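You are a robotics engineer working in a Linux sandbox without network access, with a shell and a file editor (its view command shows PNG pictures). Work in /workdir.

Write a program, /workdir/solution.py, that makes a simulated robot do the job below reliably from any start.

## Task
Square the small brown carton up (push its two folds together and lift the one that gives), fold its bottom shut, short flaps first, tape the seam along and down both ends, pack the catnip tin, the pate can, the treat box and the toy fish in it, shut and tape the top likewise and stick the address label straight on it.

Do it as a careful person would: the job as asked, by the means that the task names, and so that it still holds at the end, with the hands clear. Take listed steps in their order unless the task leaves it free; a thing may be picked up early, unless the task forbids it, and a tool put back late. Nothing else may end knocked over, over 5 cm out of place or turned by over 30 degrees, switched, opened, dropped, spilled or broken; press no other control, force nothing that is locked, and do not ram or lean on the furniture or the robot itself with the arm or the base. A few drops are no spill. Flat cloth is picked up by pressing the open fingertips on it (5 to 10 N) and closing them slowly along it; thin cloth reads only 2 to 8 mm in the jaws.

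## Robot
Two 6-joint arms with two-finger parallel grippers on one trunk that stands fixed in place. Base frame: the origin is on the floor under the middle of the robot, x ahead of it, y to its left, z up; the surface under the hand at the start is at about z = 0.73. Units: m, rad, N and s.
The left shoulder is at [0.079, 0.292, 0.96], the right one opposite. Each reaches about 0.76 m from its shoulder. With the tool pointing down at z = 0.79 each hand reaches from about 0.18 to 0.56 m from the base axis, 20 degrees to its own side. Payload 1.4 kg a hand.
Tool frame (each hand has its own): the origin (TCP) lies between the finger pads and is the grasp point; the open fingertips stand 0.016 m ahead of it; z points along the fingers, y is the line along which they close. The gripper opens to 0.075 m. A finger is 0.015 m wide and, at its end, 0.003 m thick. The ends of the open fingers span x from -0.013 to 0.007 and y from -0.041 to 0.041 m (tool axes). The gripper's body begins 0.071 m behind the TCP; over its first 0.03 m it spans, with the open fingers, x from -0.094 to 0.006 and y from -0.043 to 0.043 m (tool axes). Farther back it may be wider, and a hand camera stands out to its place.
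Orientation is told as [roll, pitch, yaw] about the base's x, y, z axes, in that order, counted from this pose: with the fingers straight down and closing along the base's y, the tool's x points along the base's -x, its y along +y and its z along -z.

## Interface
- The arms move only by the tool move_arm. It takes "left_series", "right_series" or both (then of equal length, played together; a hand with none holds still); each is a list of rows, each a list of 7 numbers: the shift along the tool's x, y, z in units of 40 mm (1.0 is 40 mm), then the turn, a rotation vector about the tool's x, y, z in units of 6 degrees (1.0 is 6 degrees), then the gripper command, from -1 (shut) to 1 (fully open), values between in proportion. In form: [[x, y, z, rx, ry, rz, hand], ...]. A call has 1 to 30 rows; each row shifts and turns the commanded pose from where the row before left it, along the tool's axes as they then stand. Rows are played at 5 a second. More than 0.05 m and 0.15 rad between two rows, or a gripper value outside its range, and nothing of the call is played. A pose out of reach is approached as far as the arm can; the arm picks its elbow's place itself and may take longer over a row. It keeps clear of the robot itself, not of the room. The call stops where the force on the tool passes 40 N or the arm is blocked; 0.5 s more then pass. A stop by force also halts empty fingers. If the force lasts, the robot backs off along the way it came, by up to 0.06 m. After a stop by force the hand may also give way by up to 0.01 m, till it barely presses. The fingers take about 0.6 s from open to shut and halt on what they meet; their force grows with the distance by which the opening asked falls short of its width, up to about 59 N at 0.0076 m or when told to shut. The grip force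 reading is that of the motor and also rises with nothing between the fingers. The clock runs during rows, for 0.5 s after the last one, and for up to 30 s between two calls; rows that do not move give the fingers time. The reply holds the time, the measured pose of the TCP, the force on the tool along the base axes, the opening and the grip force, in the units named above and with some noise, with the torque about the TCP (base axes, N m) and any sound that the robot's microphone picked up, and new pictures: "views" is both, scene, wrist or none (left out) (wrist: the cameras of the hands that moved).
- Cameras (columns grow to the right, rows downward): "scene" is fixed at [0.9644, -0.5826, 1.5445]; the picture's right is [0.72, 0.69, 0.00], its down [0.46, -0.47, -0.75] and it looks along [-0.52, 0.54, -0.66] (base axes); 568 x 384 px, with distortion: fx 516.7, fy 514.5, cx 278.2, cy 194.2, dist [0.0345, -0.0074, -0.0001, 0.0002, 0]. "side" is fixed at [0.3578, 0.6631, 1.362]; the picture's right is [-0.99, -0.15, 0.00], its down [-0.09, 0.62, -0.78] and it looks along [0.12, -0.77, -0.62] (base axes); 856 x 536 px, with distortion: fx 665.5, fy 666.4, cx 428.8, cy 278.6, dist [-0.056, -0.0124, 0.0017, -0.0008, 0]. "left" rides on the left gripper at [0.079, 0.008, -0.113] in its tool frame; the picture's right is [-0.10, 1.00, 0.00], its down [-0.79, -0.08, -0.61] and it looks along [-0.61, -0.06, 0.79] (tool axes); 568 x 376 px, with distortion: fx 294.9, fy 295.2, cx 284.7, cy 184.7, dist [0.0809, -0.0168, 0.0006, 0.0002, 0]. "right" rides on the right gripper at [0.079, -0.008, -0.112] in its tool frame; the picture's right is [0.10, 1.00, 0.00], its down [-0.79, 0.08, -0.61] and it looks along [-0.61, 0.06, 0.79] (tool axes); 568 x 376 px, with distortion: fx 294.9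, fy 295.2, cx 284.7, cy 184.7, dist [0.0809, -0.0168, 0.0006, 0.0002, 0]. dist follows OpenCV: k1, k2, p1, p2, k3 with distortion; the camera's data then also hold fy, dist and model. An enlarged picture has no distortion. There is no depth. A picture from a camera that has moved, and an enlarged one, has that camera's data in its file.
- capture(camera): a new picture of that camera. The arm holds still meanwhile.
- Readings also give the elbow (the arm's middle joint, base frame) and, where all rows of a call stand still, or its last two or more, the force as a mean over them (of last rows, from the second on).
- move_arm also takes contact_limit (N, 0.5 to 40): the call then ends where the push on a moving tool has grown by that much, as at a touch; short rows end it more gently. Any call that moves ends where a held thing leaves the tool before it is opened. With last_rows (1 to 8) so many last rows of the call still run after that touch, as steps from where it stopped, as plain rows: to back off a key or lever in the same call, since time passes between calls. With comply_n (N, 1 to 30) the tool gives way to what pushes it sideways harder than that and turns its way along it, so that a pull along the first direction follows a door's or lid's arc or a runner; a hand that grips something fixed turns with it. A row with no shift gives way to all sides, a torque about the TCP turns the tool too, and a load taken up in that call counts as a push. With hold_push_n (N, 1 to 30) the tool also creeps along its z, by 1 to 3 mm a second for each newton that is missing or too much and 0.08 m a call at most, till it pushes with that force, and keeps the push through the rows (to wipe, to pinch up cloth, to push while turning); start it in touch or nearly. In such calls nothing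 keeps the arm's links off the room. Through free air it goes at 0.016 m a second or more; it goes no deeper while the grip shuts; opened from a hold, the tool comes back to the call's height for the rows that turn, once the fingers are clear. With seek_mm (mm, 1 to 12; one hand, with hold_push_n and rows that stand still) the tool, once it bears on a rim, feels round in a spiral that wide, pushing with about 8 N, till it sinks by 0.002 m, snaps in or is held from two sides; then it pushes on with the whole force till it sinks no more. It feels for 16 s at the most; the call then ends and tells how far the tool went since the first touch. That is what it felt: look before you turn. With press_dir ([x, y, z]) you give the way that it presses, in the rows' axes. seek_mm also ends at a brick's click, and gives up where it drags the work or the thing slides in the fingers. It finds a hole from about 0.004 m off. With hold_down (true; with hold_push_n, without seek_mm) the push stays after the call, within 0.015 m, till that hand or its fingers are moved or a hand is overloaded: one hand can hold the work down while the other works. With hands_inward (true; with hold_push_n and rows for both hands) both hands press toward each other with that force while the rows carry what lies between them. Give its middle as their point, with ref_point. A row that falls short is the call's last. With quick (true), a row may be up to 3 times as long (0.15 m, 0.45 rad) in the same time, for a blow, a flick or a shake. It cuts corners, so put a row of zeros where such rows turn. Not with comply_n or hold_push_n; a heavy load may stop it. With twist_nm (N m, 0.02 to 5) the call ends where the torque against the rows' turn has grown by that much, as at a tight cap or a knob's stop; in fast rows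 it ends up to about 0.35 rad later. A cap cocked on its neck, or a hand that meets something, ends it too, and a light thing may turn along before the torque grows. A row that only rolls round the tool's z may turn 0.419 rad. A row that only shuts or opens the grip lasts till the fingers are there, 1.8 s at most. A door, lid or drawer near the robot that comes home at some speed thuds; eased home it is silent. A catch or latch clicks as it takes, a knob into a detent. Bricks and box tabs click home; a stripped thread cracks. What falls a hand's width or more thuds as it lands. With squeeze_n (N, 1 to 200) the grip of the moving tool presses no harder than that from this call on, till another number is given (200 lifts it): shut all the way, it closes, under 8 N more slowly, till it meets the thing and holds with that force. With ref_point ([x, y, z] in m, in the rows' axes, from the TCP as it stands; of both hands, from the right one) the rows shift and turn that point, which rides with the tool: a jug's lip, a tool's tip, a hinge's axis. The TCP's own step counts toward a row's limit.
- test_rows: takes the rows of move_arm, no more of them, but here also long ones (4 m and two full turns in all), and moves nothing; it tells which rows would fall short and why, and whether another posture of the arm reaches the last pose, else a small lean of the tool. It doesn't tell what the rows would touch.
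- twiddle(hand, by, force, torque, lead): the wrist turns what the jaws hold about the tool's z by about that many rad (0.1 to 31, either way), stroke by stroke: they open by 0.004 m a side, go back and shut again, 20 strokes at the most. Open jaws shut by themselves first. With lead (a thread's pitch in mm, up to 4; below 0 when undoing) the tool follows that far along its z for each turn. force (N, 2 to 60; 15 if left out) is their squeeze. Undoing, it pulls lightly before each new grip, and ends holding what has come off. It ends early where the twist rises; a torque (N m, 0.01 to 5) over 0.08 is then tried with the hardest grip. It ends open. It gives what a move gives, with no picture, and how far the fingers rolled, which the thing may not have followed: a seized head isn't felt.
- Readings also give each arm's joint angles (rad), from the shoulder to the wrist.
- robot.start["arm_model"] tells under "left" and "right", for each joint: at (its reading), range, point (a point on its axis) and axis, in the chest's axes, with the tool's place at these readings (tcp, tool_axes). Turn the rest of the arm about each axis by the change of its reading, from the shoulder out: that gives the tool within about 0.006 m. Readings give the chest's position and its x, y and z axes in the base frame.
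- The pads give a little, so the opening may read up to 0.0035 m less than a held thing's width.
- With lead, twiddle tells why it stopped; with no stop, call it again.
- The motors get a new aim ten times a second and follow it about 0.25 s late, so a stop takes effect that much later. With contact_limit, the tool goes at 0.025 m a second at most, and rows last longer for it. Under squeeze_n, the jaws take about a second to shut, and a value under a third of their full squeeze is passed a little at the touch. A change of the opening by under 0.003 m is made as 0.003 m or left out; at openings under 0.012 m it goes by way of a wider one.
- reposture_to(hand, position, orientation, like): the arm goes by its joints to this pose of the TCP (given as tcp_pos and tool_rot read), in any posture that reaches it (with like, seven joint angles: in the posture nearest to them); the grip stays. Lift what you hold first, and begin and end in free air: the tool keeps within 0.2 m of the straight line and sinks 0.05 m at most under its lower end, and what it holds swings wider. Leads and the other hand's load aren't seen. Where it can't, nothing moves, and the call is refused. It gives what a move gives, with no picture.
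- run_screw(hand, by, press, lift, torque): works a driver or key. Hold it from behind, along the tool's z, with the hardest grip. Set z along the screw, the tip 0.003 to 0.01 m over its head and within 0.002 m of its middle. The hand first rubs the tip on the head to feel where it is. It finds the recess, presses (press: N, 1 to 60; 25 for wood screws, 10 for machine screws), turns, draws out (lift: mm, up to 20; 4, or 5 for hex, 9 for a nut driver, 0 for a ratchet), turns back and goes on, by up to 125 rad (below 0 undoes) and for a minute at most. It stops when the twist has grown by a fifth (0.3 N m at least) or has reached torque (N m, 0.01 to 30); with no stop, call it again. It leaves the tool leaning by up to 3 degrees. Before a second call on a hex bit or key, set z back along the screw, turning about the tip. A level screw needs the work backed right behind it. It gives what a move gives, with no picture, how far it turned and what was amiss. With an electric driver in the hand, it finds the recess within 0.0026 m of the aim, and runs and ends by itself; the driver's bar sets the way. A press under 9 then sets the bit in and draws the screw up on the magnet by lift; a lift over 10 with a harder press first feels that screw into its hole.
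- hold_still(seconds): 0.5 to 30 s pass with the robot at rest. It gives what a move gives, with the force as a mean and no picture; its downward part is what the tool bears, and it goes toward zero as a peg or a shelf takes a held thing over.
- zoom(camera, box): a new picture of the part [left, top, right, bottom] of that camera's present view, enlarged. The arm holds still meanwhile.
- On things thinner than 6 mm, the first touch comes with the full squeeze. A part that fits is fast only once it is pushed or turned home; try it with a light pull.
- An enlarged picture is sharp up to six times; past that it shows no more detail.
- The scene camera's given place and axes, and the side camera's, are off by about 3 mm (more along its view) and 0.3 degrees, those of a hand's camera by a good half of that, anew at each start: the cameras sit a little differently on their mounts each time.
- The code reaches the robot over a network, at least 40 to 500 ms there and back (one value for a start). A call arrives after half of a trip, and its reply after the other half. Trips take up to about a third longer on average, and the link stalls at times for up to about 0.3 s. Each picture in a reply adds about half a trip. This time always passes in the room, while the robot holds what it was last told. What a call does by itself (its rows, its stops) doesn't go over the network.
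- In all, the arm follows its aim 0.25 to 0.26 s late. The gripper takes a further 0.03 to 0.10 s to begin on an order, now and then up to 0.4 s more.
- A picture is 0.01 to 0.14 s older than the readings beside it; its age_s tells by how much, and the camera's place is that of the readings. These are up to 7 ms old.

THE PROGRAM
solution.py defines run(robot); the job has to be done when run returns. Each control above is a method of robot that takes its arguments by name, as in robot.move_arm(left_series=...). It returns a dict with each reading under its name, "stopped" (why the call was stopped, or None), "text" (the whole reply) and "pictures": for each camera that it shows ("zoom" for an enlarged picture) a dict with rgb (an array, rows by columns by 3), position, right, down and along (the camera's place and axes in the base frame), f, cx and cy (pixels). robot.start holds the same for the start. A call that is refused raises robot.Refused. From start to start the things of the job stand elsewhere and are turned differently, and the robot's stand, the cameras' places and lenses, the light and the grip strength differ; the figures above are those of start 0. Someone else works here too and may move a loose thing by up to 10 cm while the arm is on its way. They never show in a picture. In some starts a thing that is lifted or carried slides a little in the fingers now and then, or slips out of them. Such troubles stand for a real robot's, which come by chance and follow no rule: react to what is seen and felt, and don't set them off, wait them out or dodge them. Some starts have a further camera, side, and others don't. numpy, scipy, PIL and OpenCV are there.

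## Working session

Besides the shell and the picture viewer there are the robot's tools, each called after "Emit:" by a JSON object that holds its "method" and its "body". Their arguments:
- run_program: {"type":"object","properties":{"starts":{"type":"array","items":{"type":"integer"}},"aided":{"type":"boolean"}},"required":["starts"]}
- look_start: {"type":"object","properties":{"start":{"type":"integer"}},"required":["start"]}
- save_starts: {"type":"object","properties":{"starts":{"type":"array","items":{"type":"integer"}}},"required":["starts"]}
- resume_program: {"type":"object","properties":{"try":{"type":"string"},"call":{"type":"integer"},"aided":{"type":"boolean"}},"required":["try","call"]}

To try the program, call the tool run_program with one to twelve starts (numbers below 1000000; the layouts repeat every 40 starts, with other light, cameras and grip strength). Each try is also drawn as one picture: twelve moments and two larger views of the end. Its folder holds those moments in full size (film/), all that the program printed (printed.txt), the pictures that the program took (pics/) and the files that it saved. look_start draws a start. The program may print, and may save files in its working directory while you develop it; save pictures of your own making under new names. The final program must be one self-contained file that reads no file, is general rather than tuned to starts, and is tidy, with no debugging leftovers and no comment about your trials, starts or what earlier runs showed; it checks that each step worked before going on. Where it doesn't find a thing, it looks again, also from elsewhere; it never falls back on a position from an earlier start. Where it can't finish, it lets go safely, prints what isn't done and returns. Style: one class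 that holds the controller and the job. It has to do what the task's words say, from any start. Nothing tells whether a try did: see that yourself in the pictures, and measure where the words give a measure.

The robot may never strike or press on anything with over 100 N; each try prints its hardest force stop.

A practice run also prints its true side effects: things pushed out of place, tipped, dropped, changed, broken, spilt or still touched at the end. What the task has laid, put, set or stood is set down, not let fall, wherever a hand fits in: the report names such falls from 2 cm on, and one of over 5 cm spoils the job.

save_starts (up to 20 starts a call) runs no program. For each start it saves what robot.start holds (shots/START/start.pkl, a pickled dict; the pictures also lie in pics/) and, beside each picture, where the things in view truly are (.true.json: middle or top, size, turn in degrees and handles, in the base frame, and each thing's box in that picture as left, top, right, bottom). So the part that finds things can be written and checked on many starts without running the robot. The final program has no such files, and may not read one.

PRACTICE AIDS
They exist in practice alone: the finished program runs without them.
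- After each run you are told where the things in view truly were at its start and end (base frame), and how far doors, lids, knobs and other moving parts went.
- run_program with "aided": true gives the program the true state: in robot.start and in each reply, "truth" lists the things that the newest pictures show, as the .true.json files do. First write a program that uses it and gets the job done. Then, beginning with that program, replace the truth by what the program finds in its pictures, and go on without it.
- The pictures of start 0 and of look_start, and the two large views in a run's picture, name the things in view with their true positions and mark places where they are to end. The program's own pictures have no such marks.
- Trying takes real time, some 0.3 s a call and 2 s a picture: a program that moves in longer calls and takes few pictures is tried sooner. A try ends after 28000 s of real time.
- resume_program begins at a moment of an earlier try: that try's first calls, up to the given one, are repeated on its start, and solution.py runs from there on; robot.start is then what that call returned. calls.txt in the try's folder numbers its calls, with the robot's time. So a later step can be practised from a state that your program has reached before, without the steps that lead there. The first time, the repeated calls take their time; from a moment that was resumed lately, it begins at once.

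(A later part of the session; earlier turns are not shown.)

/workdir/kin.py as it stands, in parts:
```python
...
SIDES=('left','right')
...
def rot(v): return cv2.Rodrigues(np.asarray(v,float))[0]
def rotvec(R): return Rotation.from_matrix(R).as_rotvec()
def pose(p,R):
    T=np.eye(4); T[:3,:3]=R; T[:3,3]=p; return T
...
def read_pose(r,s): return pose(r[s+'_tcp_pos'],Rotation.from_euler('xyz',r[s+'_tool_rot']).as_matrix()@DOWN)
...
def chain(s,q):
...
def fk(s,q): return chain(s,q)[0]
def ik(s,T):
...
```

View /workdir/pics/m.png

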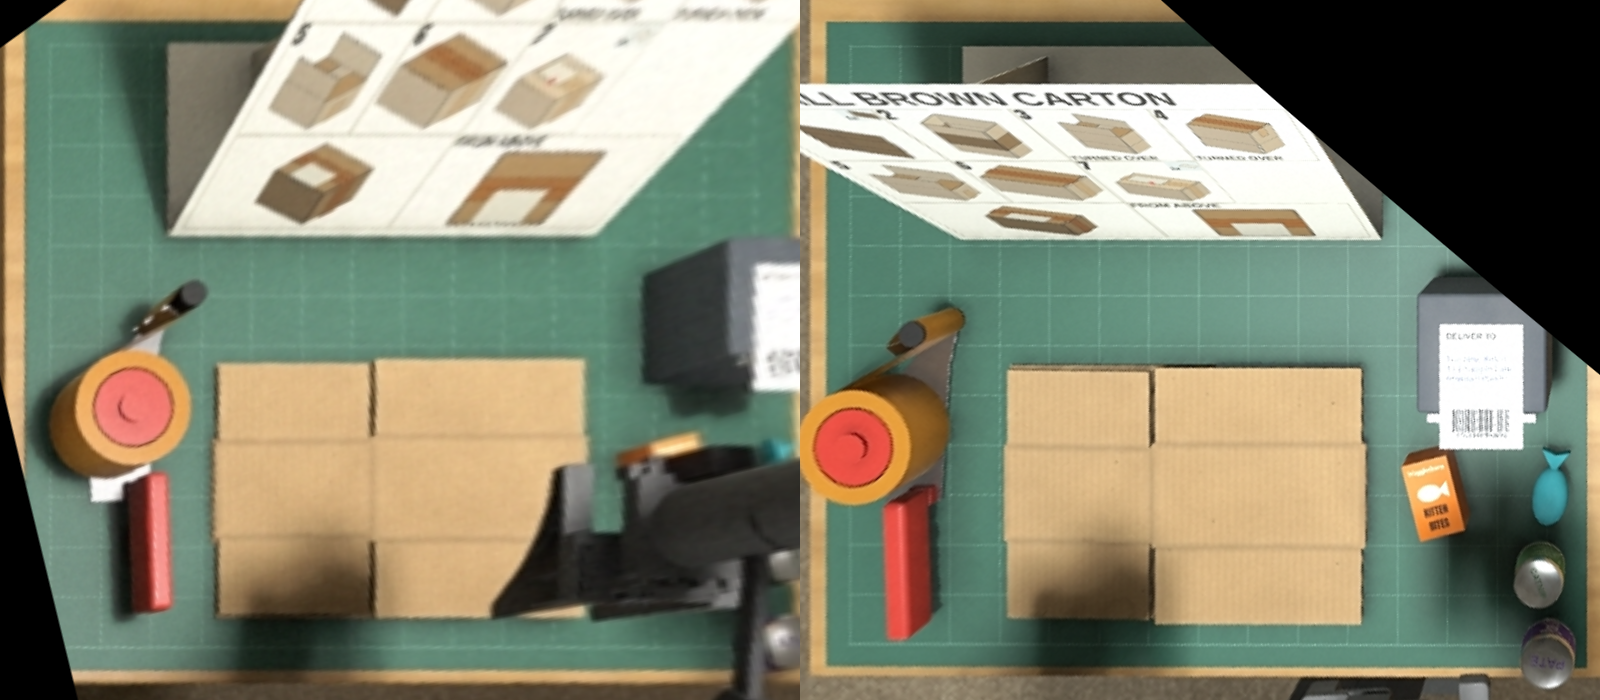

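```bash
cd /workdir; cat > grid.py <<'E'
from kin import *
MAT=0.732; PITCH=0.05
def cam_pose(p): return pose(p['position'],Rotation.from_matrix(np.stack([p['right'],p['down'],p['along']],1)).as_matrix())
def rays(p,uv):
    K=np.array([[p['f'],0,p['cx']],[0,p.get('fy',p['f']),p['cy']],[0,0,1]])
    xy=cv2.undistortPoints(np.asarray(uv,float).reshape(-1,1,2),K,np.asarray(p.get('dist',np.zeros(5)),float)).reshape(-1,2)
    return np.c_[xy,np.ones(len(xy))]
def mat_mask(rgb):
    hsv=cv2.cvtColor(cv2.GaussianBlur(rgb,(0,0),1.2),cv2.COLOR_RGB2HSV)
    return ((hsv[...,0]>52)&(hsv[...,0]<90)&(hsv[...,1]>30)&(hsv[...,1]<190)&(hsv[...,2]>25)).astype(np.uint8)
def ridges(p):
    rgb=p['rgb']; m=cv2.erode(cv2.morphologyEx(mat_mask(rgb),cv2.MORPH_CLOSE,np.ones((3,3))),np.ones((9,9)))>0
    g=np.log(rgb.astype(np.float32).sum(2)+20)
    s=cv2.GaussianBlur(g,(0,0),1.3)
    d=lambda a,b: cv2.Sobel(s,cv2.CV_32F,a,b,ksize=3)/(4 if a+b==2 else 8)
    gx,gy,xx,yy,xy=d(1,0),d(0,1),d(2,0),d(0,2),d(1,1)
    bl=lambda a: cv2.GaussianBlur(a*m,(0,0),3.5)
    a,b,c=bl(xx*xx+xy*xy),bl(xy*(xx+yy)),bl(yy*yy+xy*xy)
    th=0.5*np.arctan2(2*b,a-c); coh=np.hypot(2*b,a-c)/(a+c+1e-12)
    nx,ny=np.cos(th),np.sin(th); cur=xx*nx*nx+2*xy*nx*ny+yy*ny*ny; t=-(gx*nx+gy*ny)/np.minimum(cur,-1e-6)
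    if m.sum()<500: return None
    noise=np.median(np.abs((xx*ny*ny-2*xy*nx*ny+yy*nx*nx)[m]))
    ok=m&(cur<-max(4*noise,0.002))&(abs(t)<0.55)&(coh>0.5); ok[:4]=ok[-4:]=ok[:,:4]=ok[:,-4:]=False
    v,u=np.nonzero(ok)
    if len(u)<150: return None
    uv=np.c_[u+t[ok]*nx[ok],v+t[ok]*ny[ok]]
    r=rays(p,uv); n=np.cross(r,rays(p,uv+np.c_[-ny[ok],nx[ok]]))
    return uv,r,n/np.linalg.norm(n,axis=1)[:,None]
def fit_grid(p,C,pivot):
    f=ridges(p)
    if f is None: return None
    uv,r,n=f; R=C[:3,:3].copy(); I=np.arange(len(r))
    for sc in (.15,.1,.07,.05,.04,.03,.03):
        N=n@R.T; ax=np.argmin(abs(N[:,:2]),1); e=N[I,ax]; J=np.cross(N,np.eye(3)[ax]); w=1/(1+(e/sc)**2)**2*(abs(N[I,1-ax])>.3)
        R=rot(np.linalg.solve(J.T@(J*w[:,None])+0.5*np.eye(3),-J.T@(w*e)))@R
    k=(abs(e)<.12)&((r@R.T)[:,2]/np.linalg.norm(r,axis=1)<-.35); uv,r,ax=uv[k],r[k],1-ax[k]; I=np.arange(len(r))
    if min((ax==0).sum(),(ax==1).sum())<50: return None
    c=pivot+R@C[:3,:3].T@(C[:3,3]-pivot); c0=c.copy()
    D=r@R.T; sl=-D[I,ax]/D[:,2]; hs=c[2]-MAT+np.arange(-.03,.03,.001); w=(D[:,2]/np.linalg.norm(D,axis=1))**2
    Z=np.array([(np.exp(2j*np.pi/PITCH*(c[a]+hs[:,None]*sl[ax==a]))*w[ax==a]).sum(1) for a in (0,1)])
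    b=np.argmax(abs(Z).sum(0)); c=np.r_[c[:2]-np.angle(Z[:,b])*PITCH/2/np.pi,MAT+hs[b]]
    for sc in (6,4,3,2,1.5,1,.7,.7,.7):
        D=r@R.T; P=c[:2]+D[:,:2]*((MAT-c[2])/D[:,2])[:,None]; line=np.round(P[I,ax]/PITCH)*PITCH
        h=c[2]-MAT; o=line-c[ax]; L=np.hypot(h,o); N=np.eye(3)[ax]*(h/L)[:,None]; N[:,2]=o/L
        g=p['f']/np.linalg.norm((N@R)[:,:2],axis=1); e=(N*D).sum(1)*g
        J=np.c_[np.cross(D,N),N*(-D[:,2]/h)[:,None]]*g[:,None]; w=1/(1+(e/sc)**2)**2
        H=J.T@(J*w[:,None]); x=np.linalg.solve(H+np.eye(6),-J.T@(w*e)); R=rot(x[:3])@R; c=c+x[3:]
    return dict(C=pose(c,R),inl=(abs(e)<1).mean(),n=len(e),rms=np.sqrt(np.mean(e[abs(e)<1]**2)),sd=np.sqrt(np.diag(np.linalg.inv(H+np.eye(6)))),shift=c-c0,uv=uv,e=e,H=H)
E
cat > dev/a2.py <<'E'
import sys; sys.path.insert(0,'/workdir')
from grid import *; import pickle,time
np.set_printoptions(precision=1,suppress=True,linewidth=200)
out={}
for run in ('006_start0','006_start13'):
    L=pickle.load(open(f'runs/{run}/log.pkl','rb'))
    O=pose([.005,0,0],np.eye(3))
    for h in SIDES:
        out[run,h]=[];t=time.time()
        for i,l in enumerate(L):
            p=l['r']['pictures'][h]; T=read_pose(l['r'],h); C=cam_pose(p)
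            f=fit_grid(p,np.linalg.inv(O)@C,T[:3,3]-O[:3,3])
            if f is None: continue
            Tt=O@f['C']@np.linalg.inv(C)@T
            if i<7: print(run,h,i,f['n'],'%.2f %.2f'%(f['inl'],f['rms']),f['sd']*1000,'dp',(Tt-T)[:3,3]*1000,'dr',np.degrees(rotvec(Tt[:3,:3]@T[:3,:3].T)),'dq',(ik(h,Tt)-ik(h,T))*1000)
            if f['inl']>.8: out[run,h].append(dict(T=T,Tt=Tt,C=C,Ct=O@f['C'],H=f['H'],cmd=l['cmd'][h],q0=l['q0'][h],i=i))
        print(len(out[run,h]),time.time()-t)
pickle.dump(out,open('dev/cal.pkl','wb'))
E
python3 dev/a2.py
```

```text
006_start0 left 0 581 0.99 0.21 [2.  1.  0.7 0.5 0.5 0.5] dp [  1.7 -11.1  -2. ] dr [-2.3  6.7  2. ] dq [-24.7  84.8 -86.5  80.5 -12.7 -73.7]
006_start0 left 1 1399 0.97 0.32 [1.2 1.  0.3 0.4 0.5 0.2] dp [ 4.6 -8.6 -6.7] dr [-2.8  7.   1.4] dq [ -18.7   82.7 -111.3  119.7   -4.4  -60.3]
006_start0 left 2 1277 0.96 0.29 [0.7 0.9 0.3 0.3 0.3 0.3] dp [ 1.2  2.9 -2.4] dr [0.7 5.  2.5] dq [ 21.5  90.  -83.   84.8 -10.7 -22. ]
006_start0 left 3 855 0.97 0.26 [1.1 1.1 0.6 0.5 0.5 0.4] dp [ -1.4  -6.8 -11.6] dr [-1.9  6.2  1.9] dq [-11.3  87.2 -82.3  92.4  -5.1 -52.4]
006_start0 left 4 713 0.99 0.29 [3.6 2.6 0.9 0.9 1.1 0.5] dp [ 2.1 -0.2 -1.2] dr [0.5 6.  2.4] dq [  1.8  88.2 -93.8 104.3  -4.7 -40.6]
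006_start0 left 5 776 0.97 0.28 [1.3 1.5 0.5 0.5 0.5 0.5] dp [  0.1  -7.5 -15.2] dr [-2.4  5.5  1.7] dq [-14.4  86.9 -41.8  53.   -9.  -55. ]
006_start0 left 6 849 0.99 0.28 [1.  0.9 0.3 0.2 0.3 0.2] dp [-1.2 -7.2 -6.5] dr [-1.8  6.2  1.9] dq [-11.4  88.1 -84.4  91.3  -8.9 -51.3]
35 0.8401706218719482
006_start0 right 0 901 0.99 0.21 [1.9 2.4 0.6 1.  0.8 0.5] dp [-6.1 -1.6 10. ] dr [ 0.2 -3.2 -0.4] dq [ 20.4 -67.5  27.  -12.5 -30.6  11.5]
006_start0 right 1 1068 0.98 0.24 [1.9 0.9 0.4 0.5 0.7 0.5] dp [-2.4 -0.6  6.1] dr [-0.2 -3.3  0.1] dq [  7.2 -59.6  64.5 -59.3 -16.9  -1.4]
006_start0 right 2 534 0.94 0.29 [1.1 1.7 1.  0.5 0.6 0.8] dp [-1.2 -4.2  4.3] dr [-1.  -3.1  0.1] dq [ -4.7 -53.2  62.5 -60.  -11.4 -12.2]
006_start0 right 3 1641 0.98 0.27 [0.8 0.5 0.3 0.2 0.3 0.1] dp [ 0.3 -3.1  0.7] dr [ 0.  -3.5  0.1] dq [  0.3 -60.   84.2 -82.  -18.9  -1.8]
006_start0 right 4 1446 0.94 0.28 [1.1 1.2 0.4 0.5 0.4 0.2] dp [-6.   0.4  7.2] dr [ 0.5 -3.1 -0.3] dq [ 20.4 -49.2  57.4 -54.4 -32.3  11. ]
006_start0 right 5 868 0.96 0.27 [1.1 1.5 0.5 0.3 0.3 0.3] dp [-2.  -3.9 -0.4] dr [-1.1 -3.3  0.3] dq [ -5.1 -43.5  51.8 -55.7 -16.2 -16. ]
006_start0 right 6 338 0.99 0.18 [3.3 2.6 1.2 1.1 1.2 0.8] dp [-2.2 -4.7  5. ] dr [-0.9 -3.2 -0. ] dq [-11.5 -55.8  31.9 -23.2  -7.8 -17.2]
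34 0.8196611404418945
006_start13 left 0 471 1.00 0.23 [1.9 1.1 1.1 0.5 0.5 0.7] dp [ 2.5 -7.7 -0.8] dr [-1.3  0.9 -0.7] dq [-16.2  24.3 -21.   14.2 -18.5  -4.7]
006_start13 left 1 1374 0.97 0.24 [1.5 1.  0.3 0.4 0.5 0.2] dp [-0.1 -6.8 -1.2] dr [-0.8  1.2 -1. ] dq [-12.6  22.  -29.5  34.1  -8.6   5.1]
006_start13 left 2 1256 0.96 0.23 [0.6 1.  0.3 0.3 0.3 0.4] dp [ 1.2 -1.  -2.2] dr [-0.3  2.2 -0.7] dq [  4.9  34.6 -28.8  25.6 -16.6  17.4]
006_start13 left 3 1065 0.99 0.23 [0.9 0.9 0.4 0.4 0.4 0.4] dp [ 0.7 -6.2 -4.1] dr [-0.5  1.6 -1.3] dq [-11.8  27.6 -23.2  26.  -11.3   7.3]
006_start13 left 4 929 0.99 0.20 [2.8 2.4 0.7 0.8 0.9 0.6] dp [-0.2 -2.6  1.8] dr [-0.8  1.8 -0.7] dq [ -1.1  28.5 -35.2  38.3 -14.2  12.1]
006_start13 left 5 991 0.97 0.24 [1.  1.3 0.5 0.5 0.4 0.5] dp [ 1.2 -7.3 -5.4] dr [-0.6  1.8 -1.6] dq [-18.4  26.3 -10.3  15.8 -12.4   4.2]
006_start13 left 6 965 0.98 0.20 [0.9 1.  0.5 0.3 0.3 0.3] dp [ 0.5 -5.6 -2.5] dr [-0.6  1.3 -1.3] dq [-12.2  26.7 -23.2  23.2 -11.7   8.2]
35 0.828406810760498
006_start13 right 0 925 0.47 0.34 [2.6 3.8 0.6 1.4 1.  0.9] dp [-20.3  25.7 -15. ] dr [-0.5 -4.9  2. ] dq [ 191.   -93.4  153.3 -121.  -130.8   97. ]
006_start13 right 1 1168 0.95 0.22 [1.3 0.9 0.4 0.4 0.5 0.4] dp [ 1.6 -5.5 -2.8] dr [-3.4  1.   3.2] dq [  3.6  19.8 -12.6  24.  -34.9 -66.6]
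006_start13 right 2 778 0.93 0.23 [1.  1.6 0.6 0.4 0.4 0.6] dp [-1.1 -4.3 -6.3] dr [-2.9  0.9  2.9] dq [  8.2  24.6 -23.2  31.9 -33.2 -60.5]
006_start13 right 3 1243 0.94 0.27 [1.  0.7 0.5 0.3 0.4 0.3] dp [-2.4 -7.8 -4.5] dr [-2.6  0.5  3.7] dq [  1.4  17.6 -15.8  23.  -40.6 -63. ]
006_start13 right 4 1512 0.96 0.31 [0.8 1.3 0.3 0.5 0.3 0.2] dp [ 4.2 -6.5 -3. ] dr [-4.8  0.6  2.1] dq [ -5.6  25.7 -14.7  22.6 -36.5 -70.7]
006_start13 right 5 1042 0.96 0.29 [0.8 1.2 0.6 0.3 0.3 0.3] dp [-2.3 -2.4 -7.4] dr [-2.2 -0.5  3.1] dq [ 10.6  21.2 -21.6  28.7 -35.  -59.2]
006_start13 right 6 622 0.99 0.19 [2.1 1.6 1.1 0.6 0.9 0.6] dp [ 1.6 43.  -7. ] dr [-2.7  0.4  2.4] dq [192.2  16.4   9.3 -84.8 -98.2 140.9]
35 0.8564684391021729
```

```bash
cd /workdir; cat > dev/a3.py <<'E'
import sys; sys.path.insert(0,'/workdir')
from grid import *; import pickle
from scipy.optimize import least_squares
np.set_printoptions(precision=1,suppress=True,linewidth=220)
D=pickle.load(open('dev/cal.pkl','rb'))
def grav(h,q):
    T,P,A=chain(h,q); g=np.array([0,0,-9.81])
    ms=[(1.3,(P[1]+P[2])/2,1),(0.95,(P[2]+P[3])/2,2),(0.45,(P[3]+P[4])/2+.03*A[4],3),(0.4,P[4],4),(0.65,P[4]+.08*A[5]+0.005*T[:3,0],5)]
    return np.array([sum(A[j]@np.cross(c-P[j],m*g) for m,c,k in ms if k>=j) for j in range(6)])
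for key,L in D.items():
    h=key[1]; L=[l for l in L if np.linalg.norm((l['Tt']-l['T'])[:3,3])<.03]
    Q=np.array([ik(h,l['T']) for l in L]); G=np.array([grav(h,q) for q in Q]); S=np.array([np.tanh((ik(h,l['cmd'])-l['q0'])/.05) for l in L])
    print(key,len(L))
    for name,F in (('off',[]),('off+grav',[G]),('off+dir',[S]),('off+scale',[Q]),('off+sgn g',[np.tanh(G/.1)]),('off+grav+dir',[G,S]),('all',[G,S,Q])):
        F=[np.ones_like(Q)]+F
        def res(x,raw=False):
            M=pose(x[:3],rot(x[3:6])); dq=sum(f*x[9+6*i:15+6*i] for i,f in enumerate(F)); o=[]
            for l,q in zip(L,Q+dq):
                Tt=l['Ct']@np.linalg.inv(l['C'])@l['T']@M; T=fk(h,q)
                o.append(np.r_[Tt[:3,3]+x[6:9]-T[:3,3],.2*rotvec(Tt[:3,:3]@T[:3,:3].T)])
            return np.array(o) if raw else np.r_[np.ravel(o),x[:9]*.3,x[9:]*.005]
        x=least_squares(res,np.zeros(9+6*len(F)),loss='soft_l1',f_scale=.002).x
        print('  ',name,'res',res(x,True).std(0)*1000, 'par',x[15:]*1000)
        if name in('off',): print('       ',x[:15]*1000)
E
python3 dev/a3.py
```

```text
('006_start0', 'left') 35
   off res [1.1 1.1 0.8 0.6 0.9 0.6] par []
        [  1.3  -1.6   0.7   2.6   4.3   0.1 -25.6   1.9   4.3   0.9  -8.4  17.9  93.5 -10.4 -39.6]
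   off+grav res [0.9 1.1 0.7 0.6 0.7 0.6] par [-0.   0.7  0.6 12.   5.8 54.3]
   off+dir res [0.9 0.7 0.7 0.6 0.7 0.3] par [-3.2 -2.1 -2.  -2.9 -0.7 -1.5]
   off+scale res [0.8 0.9 0.7 0.6 0.7 0.5] par [ -8.4  -5.3  -9.1 -14.6  -2.1  -1.1]
   off+sgn g res [1.  1.1 0.8 0.6 0.7 0.6] par [-0.  -3.9  8.2  6.2  0.5  8.1]
   off+grav+dir res [0.8 0.7 0.6 0.5 0.6 0.3] par [ 0.   0.7  1.2  9.2  3.9 -9.7 -3.1 -2.3 -1.1 -1.6 -0.7 -1.5]
   all res [0.7 0.7 0.6 0.5 0.6 0.3] par [-0.  -5.1  5.4  3.8 39.   6.9 -3.2 -2.  -0.7 -1.6 -0.5 -1.6  1.5 40.4 -5.5 -7.2 16.  -0.1]
('006_start0', 'right') 34
   off res [0.7 1.  0.7 0.5 0.6 0.6] par []
        [  0.7  -1.3   0.5   1.9   0.8   0.   13.4   3.8   0.8   4.1  -1.4  -6.5 -46.2 -19.5  -1.3]
   off+grav res [0.6 0.9 0.6 0.4 0.6 0.6] par [ 0.   0.8  1.2  5.  -5.1 36. ]
   off+dir res [0.6 0.7 0.6 0.5 0.5 0.3] par [-2.3 -0.6 -1.7 -1.4 -0.5 -1. ]
   off+scale res [0.6 0.9 0.6 0.4 0.5 0.5] par [-5.1 -0.2 -5.7 -7.8  1.1 -0.1]
   off+sgn g res [0.6 1.  0.6 0.5 0.5 0.6] par [-0.  -0.3 -3.7  3.9 -1.4  3.8]
   off+grav+dir res [0.5 0.7 0.5 0.4 0.5 0.3] par [ -0.    0.6   1.7   3.4  -6.7 -55.5  -2.4  -1.1  -1.5  -1.   -1.   -1.1]
   all res [0.5 0.7 0.5 0.4 0.4 0.3] par [ -0.    0.1   3.   -1.9  10.8 -20.6  -2.5  -0.9  -1.3  -0.8  -1.   -1.4   1.5   2.   -2.5  -7.3   8.3   0.6]
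('006_start13', 'left') 35
   off res [0.8 1.1 1.  0.6 0.5 0.8] par []
        [  0.7  -1.4   0.7   2.5   4.7   0.1 -10.8   4.3   1.8   3.8  -9.5  16.1  31.3 -16.5  22.6]
   off+grav res [0.5 1.  0.8 0.5 0.5 0.7] par [  0.    0.8   0.4  10.7   2.7 119.8]
   off+dir res [0.7 0.5 0.9 0.5 0.4 0.4] par [-3.8 -1.  -1.  -2.  -1.2 -1.4]
   off+scale res [0.7 0.9 0.9 0.5 0.5 0.7] par [-8.6 -1.6 -3.8 -8.5 -0.7 -1.1]
   off+sgn g res [0.6 1.1 0.9 0.5 0.4 0.7] par [-0.  -4.3  7.4  5.9  0.  14.3]
   off+grav+dir res [0.4 0.5 0.8 0.5 0.4 0.4] par [ 0.   0.7  1.4  8.5  0.2 37.8 -3.7 -1.5 -0.3 -0.9 -1.4 -1.2]
   all res [0.4 0.5 0.8 0.5 0.3 0.4] par [ 0.  -0.6  2.7  6.6 29.3 70.7 -3.9 -1.6 -0.5 -1.  -1.3 -1.5  2.3 11.1  0.6 -1.4 13.4  0.5]
('006_start13', 'right') 34
   off res [0.7 1.1 0.8 0.5 0.7 0.6] par []
        [ -1.2   0.1  -0.7   3.8   0.6   0.   -7.8   0.1   2.9   9.8  -6.    5.7  31.6 -41.2 -57.2]
   off+grav res [0.6 1.1 0.8 0.5 0.6 0.6] par [-0.   0.6  1.   7.7 -3.4 37.6]
   off+dir res [0.5 0.6 0.7 0.5 0.6 0.3] par [-2.9 -1.6 -1.8 -1.7  0.1 -1. ]
   off+scale res [0.5 1.  0.8 0.5 0.6 0.5] par [-7.8 -1.5 -3.4 -7.   0.5  0. ]
   off+sgn g res [0.6 1.1 0.8 0.5 0.5 0.6] par [ 0.  -2.6  2.6  4.5 -1.4  5. ]
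   off+grav+dir res [0.4 0.6 0.7 0.5 0.5 0.3] par [  0.    0.4   1.4   5.5  -3.2 -79.5  -3.1  -1.7  -1.5  -1.   -0.3  -1.1]
   all res [0.4 0.6 0.7 0.5 0.5 0.3] par [  0.   -0.2   2.4   4.5   6.9 -69.   -3.1  -1.8  -1.7  -0.9  -0.4  -1.2   0.8   5.4   1.2  -0.2   4.8   0.1]
```

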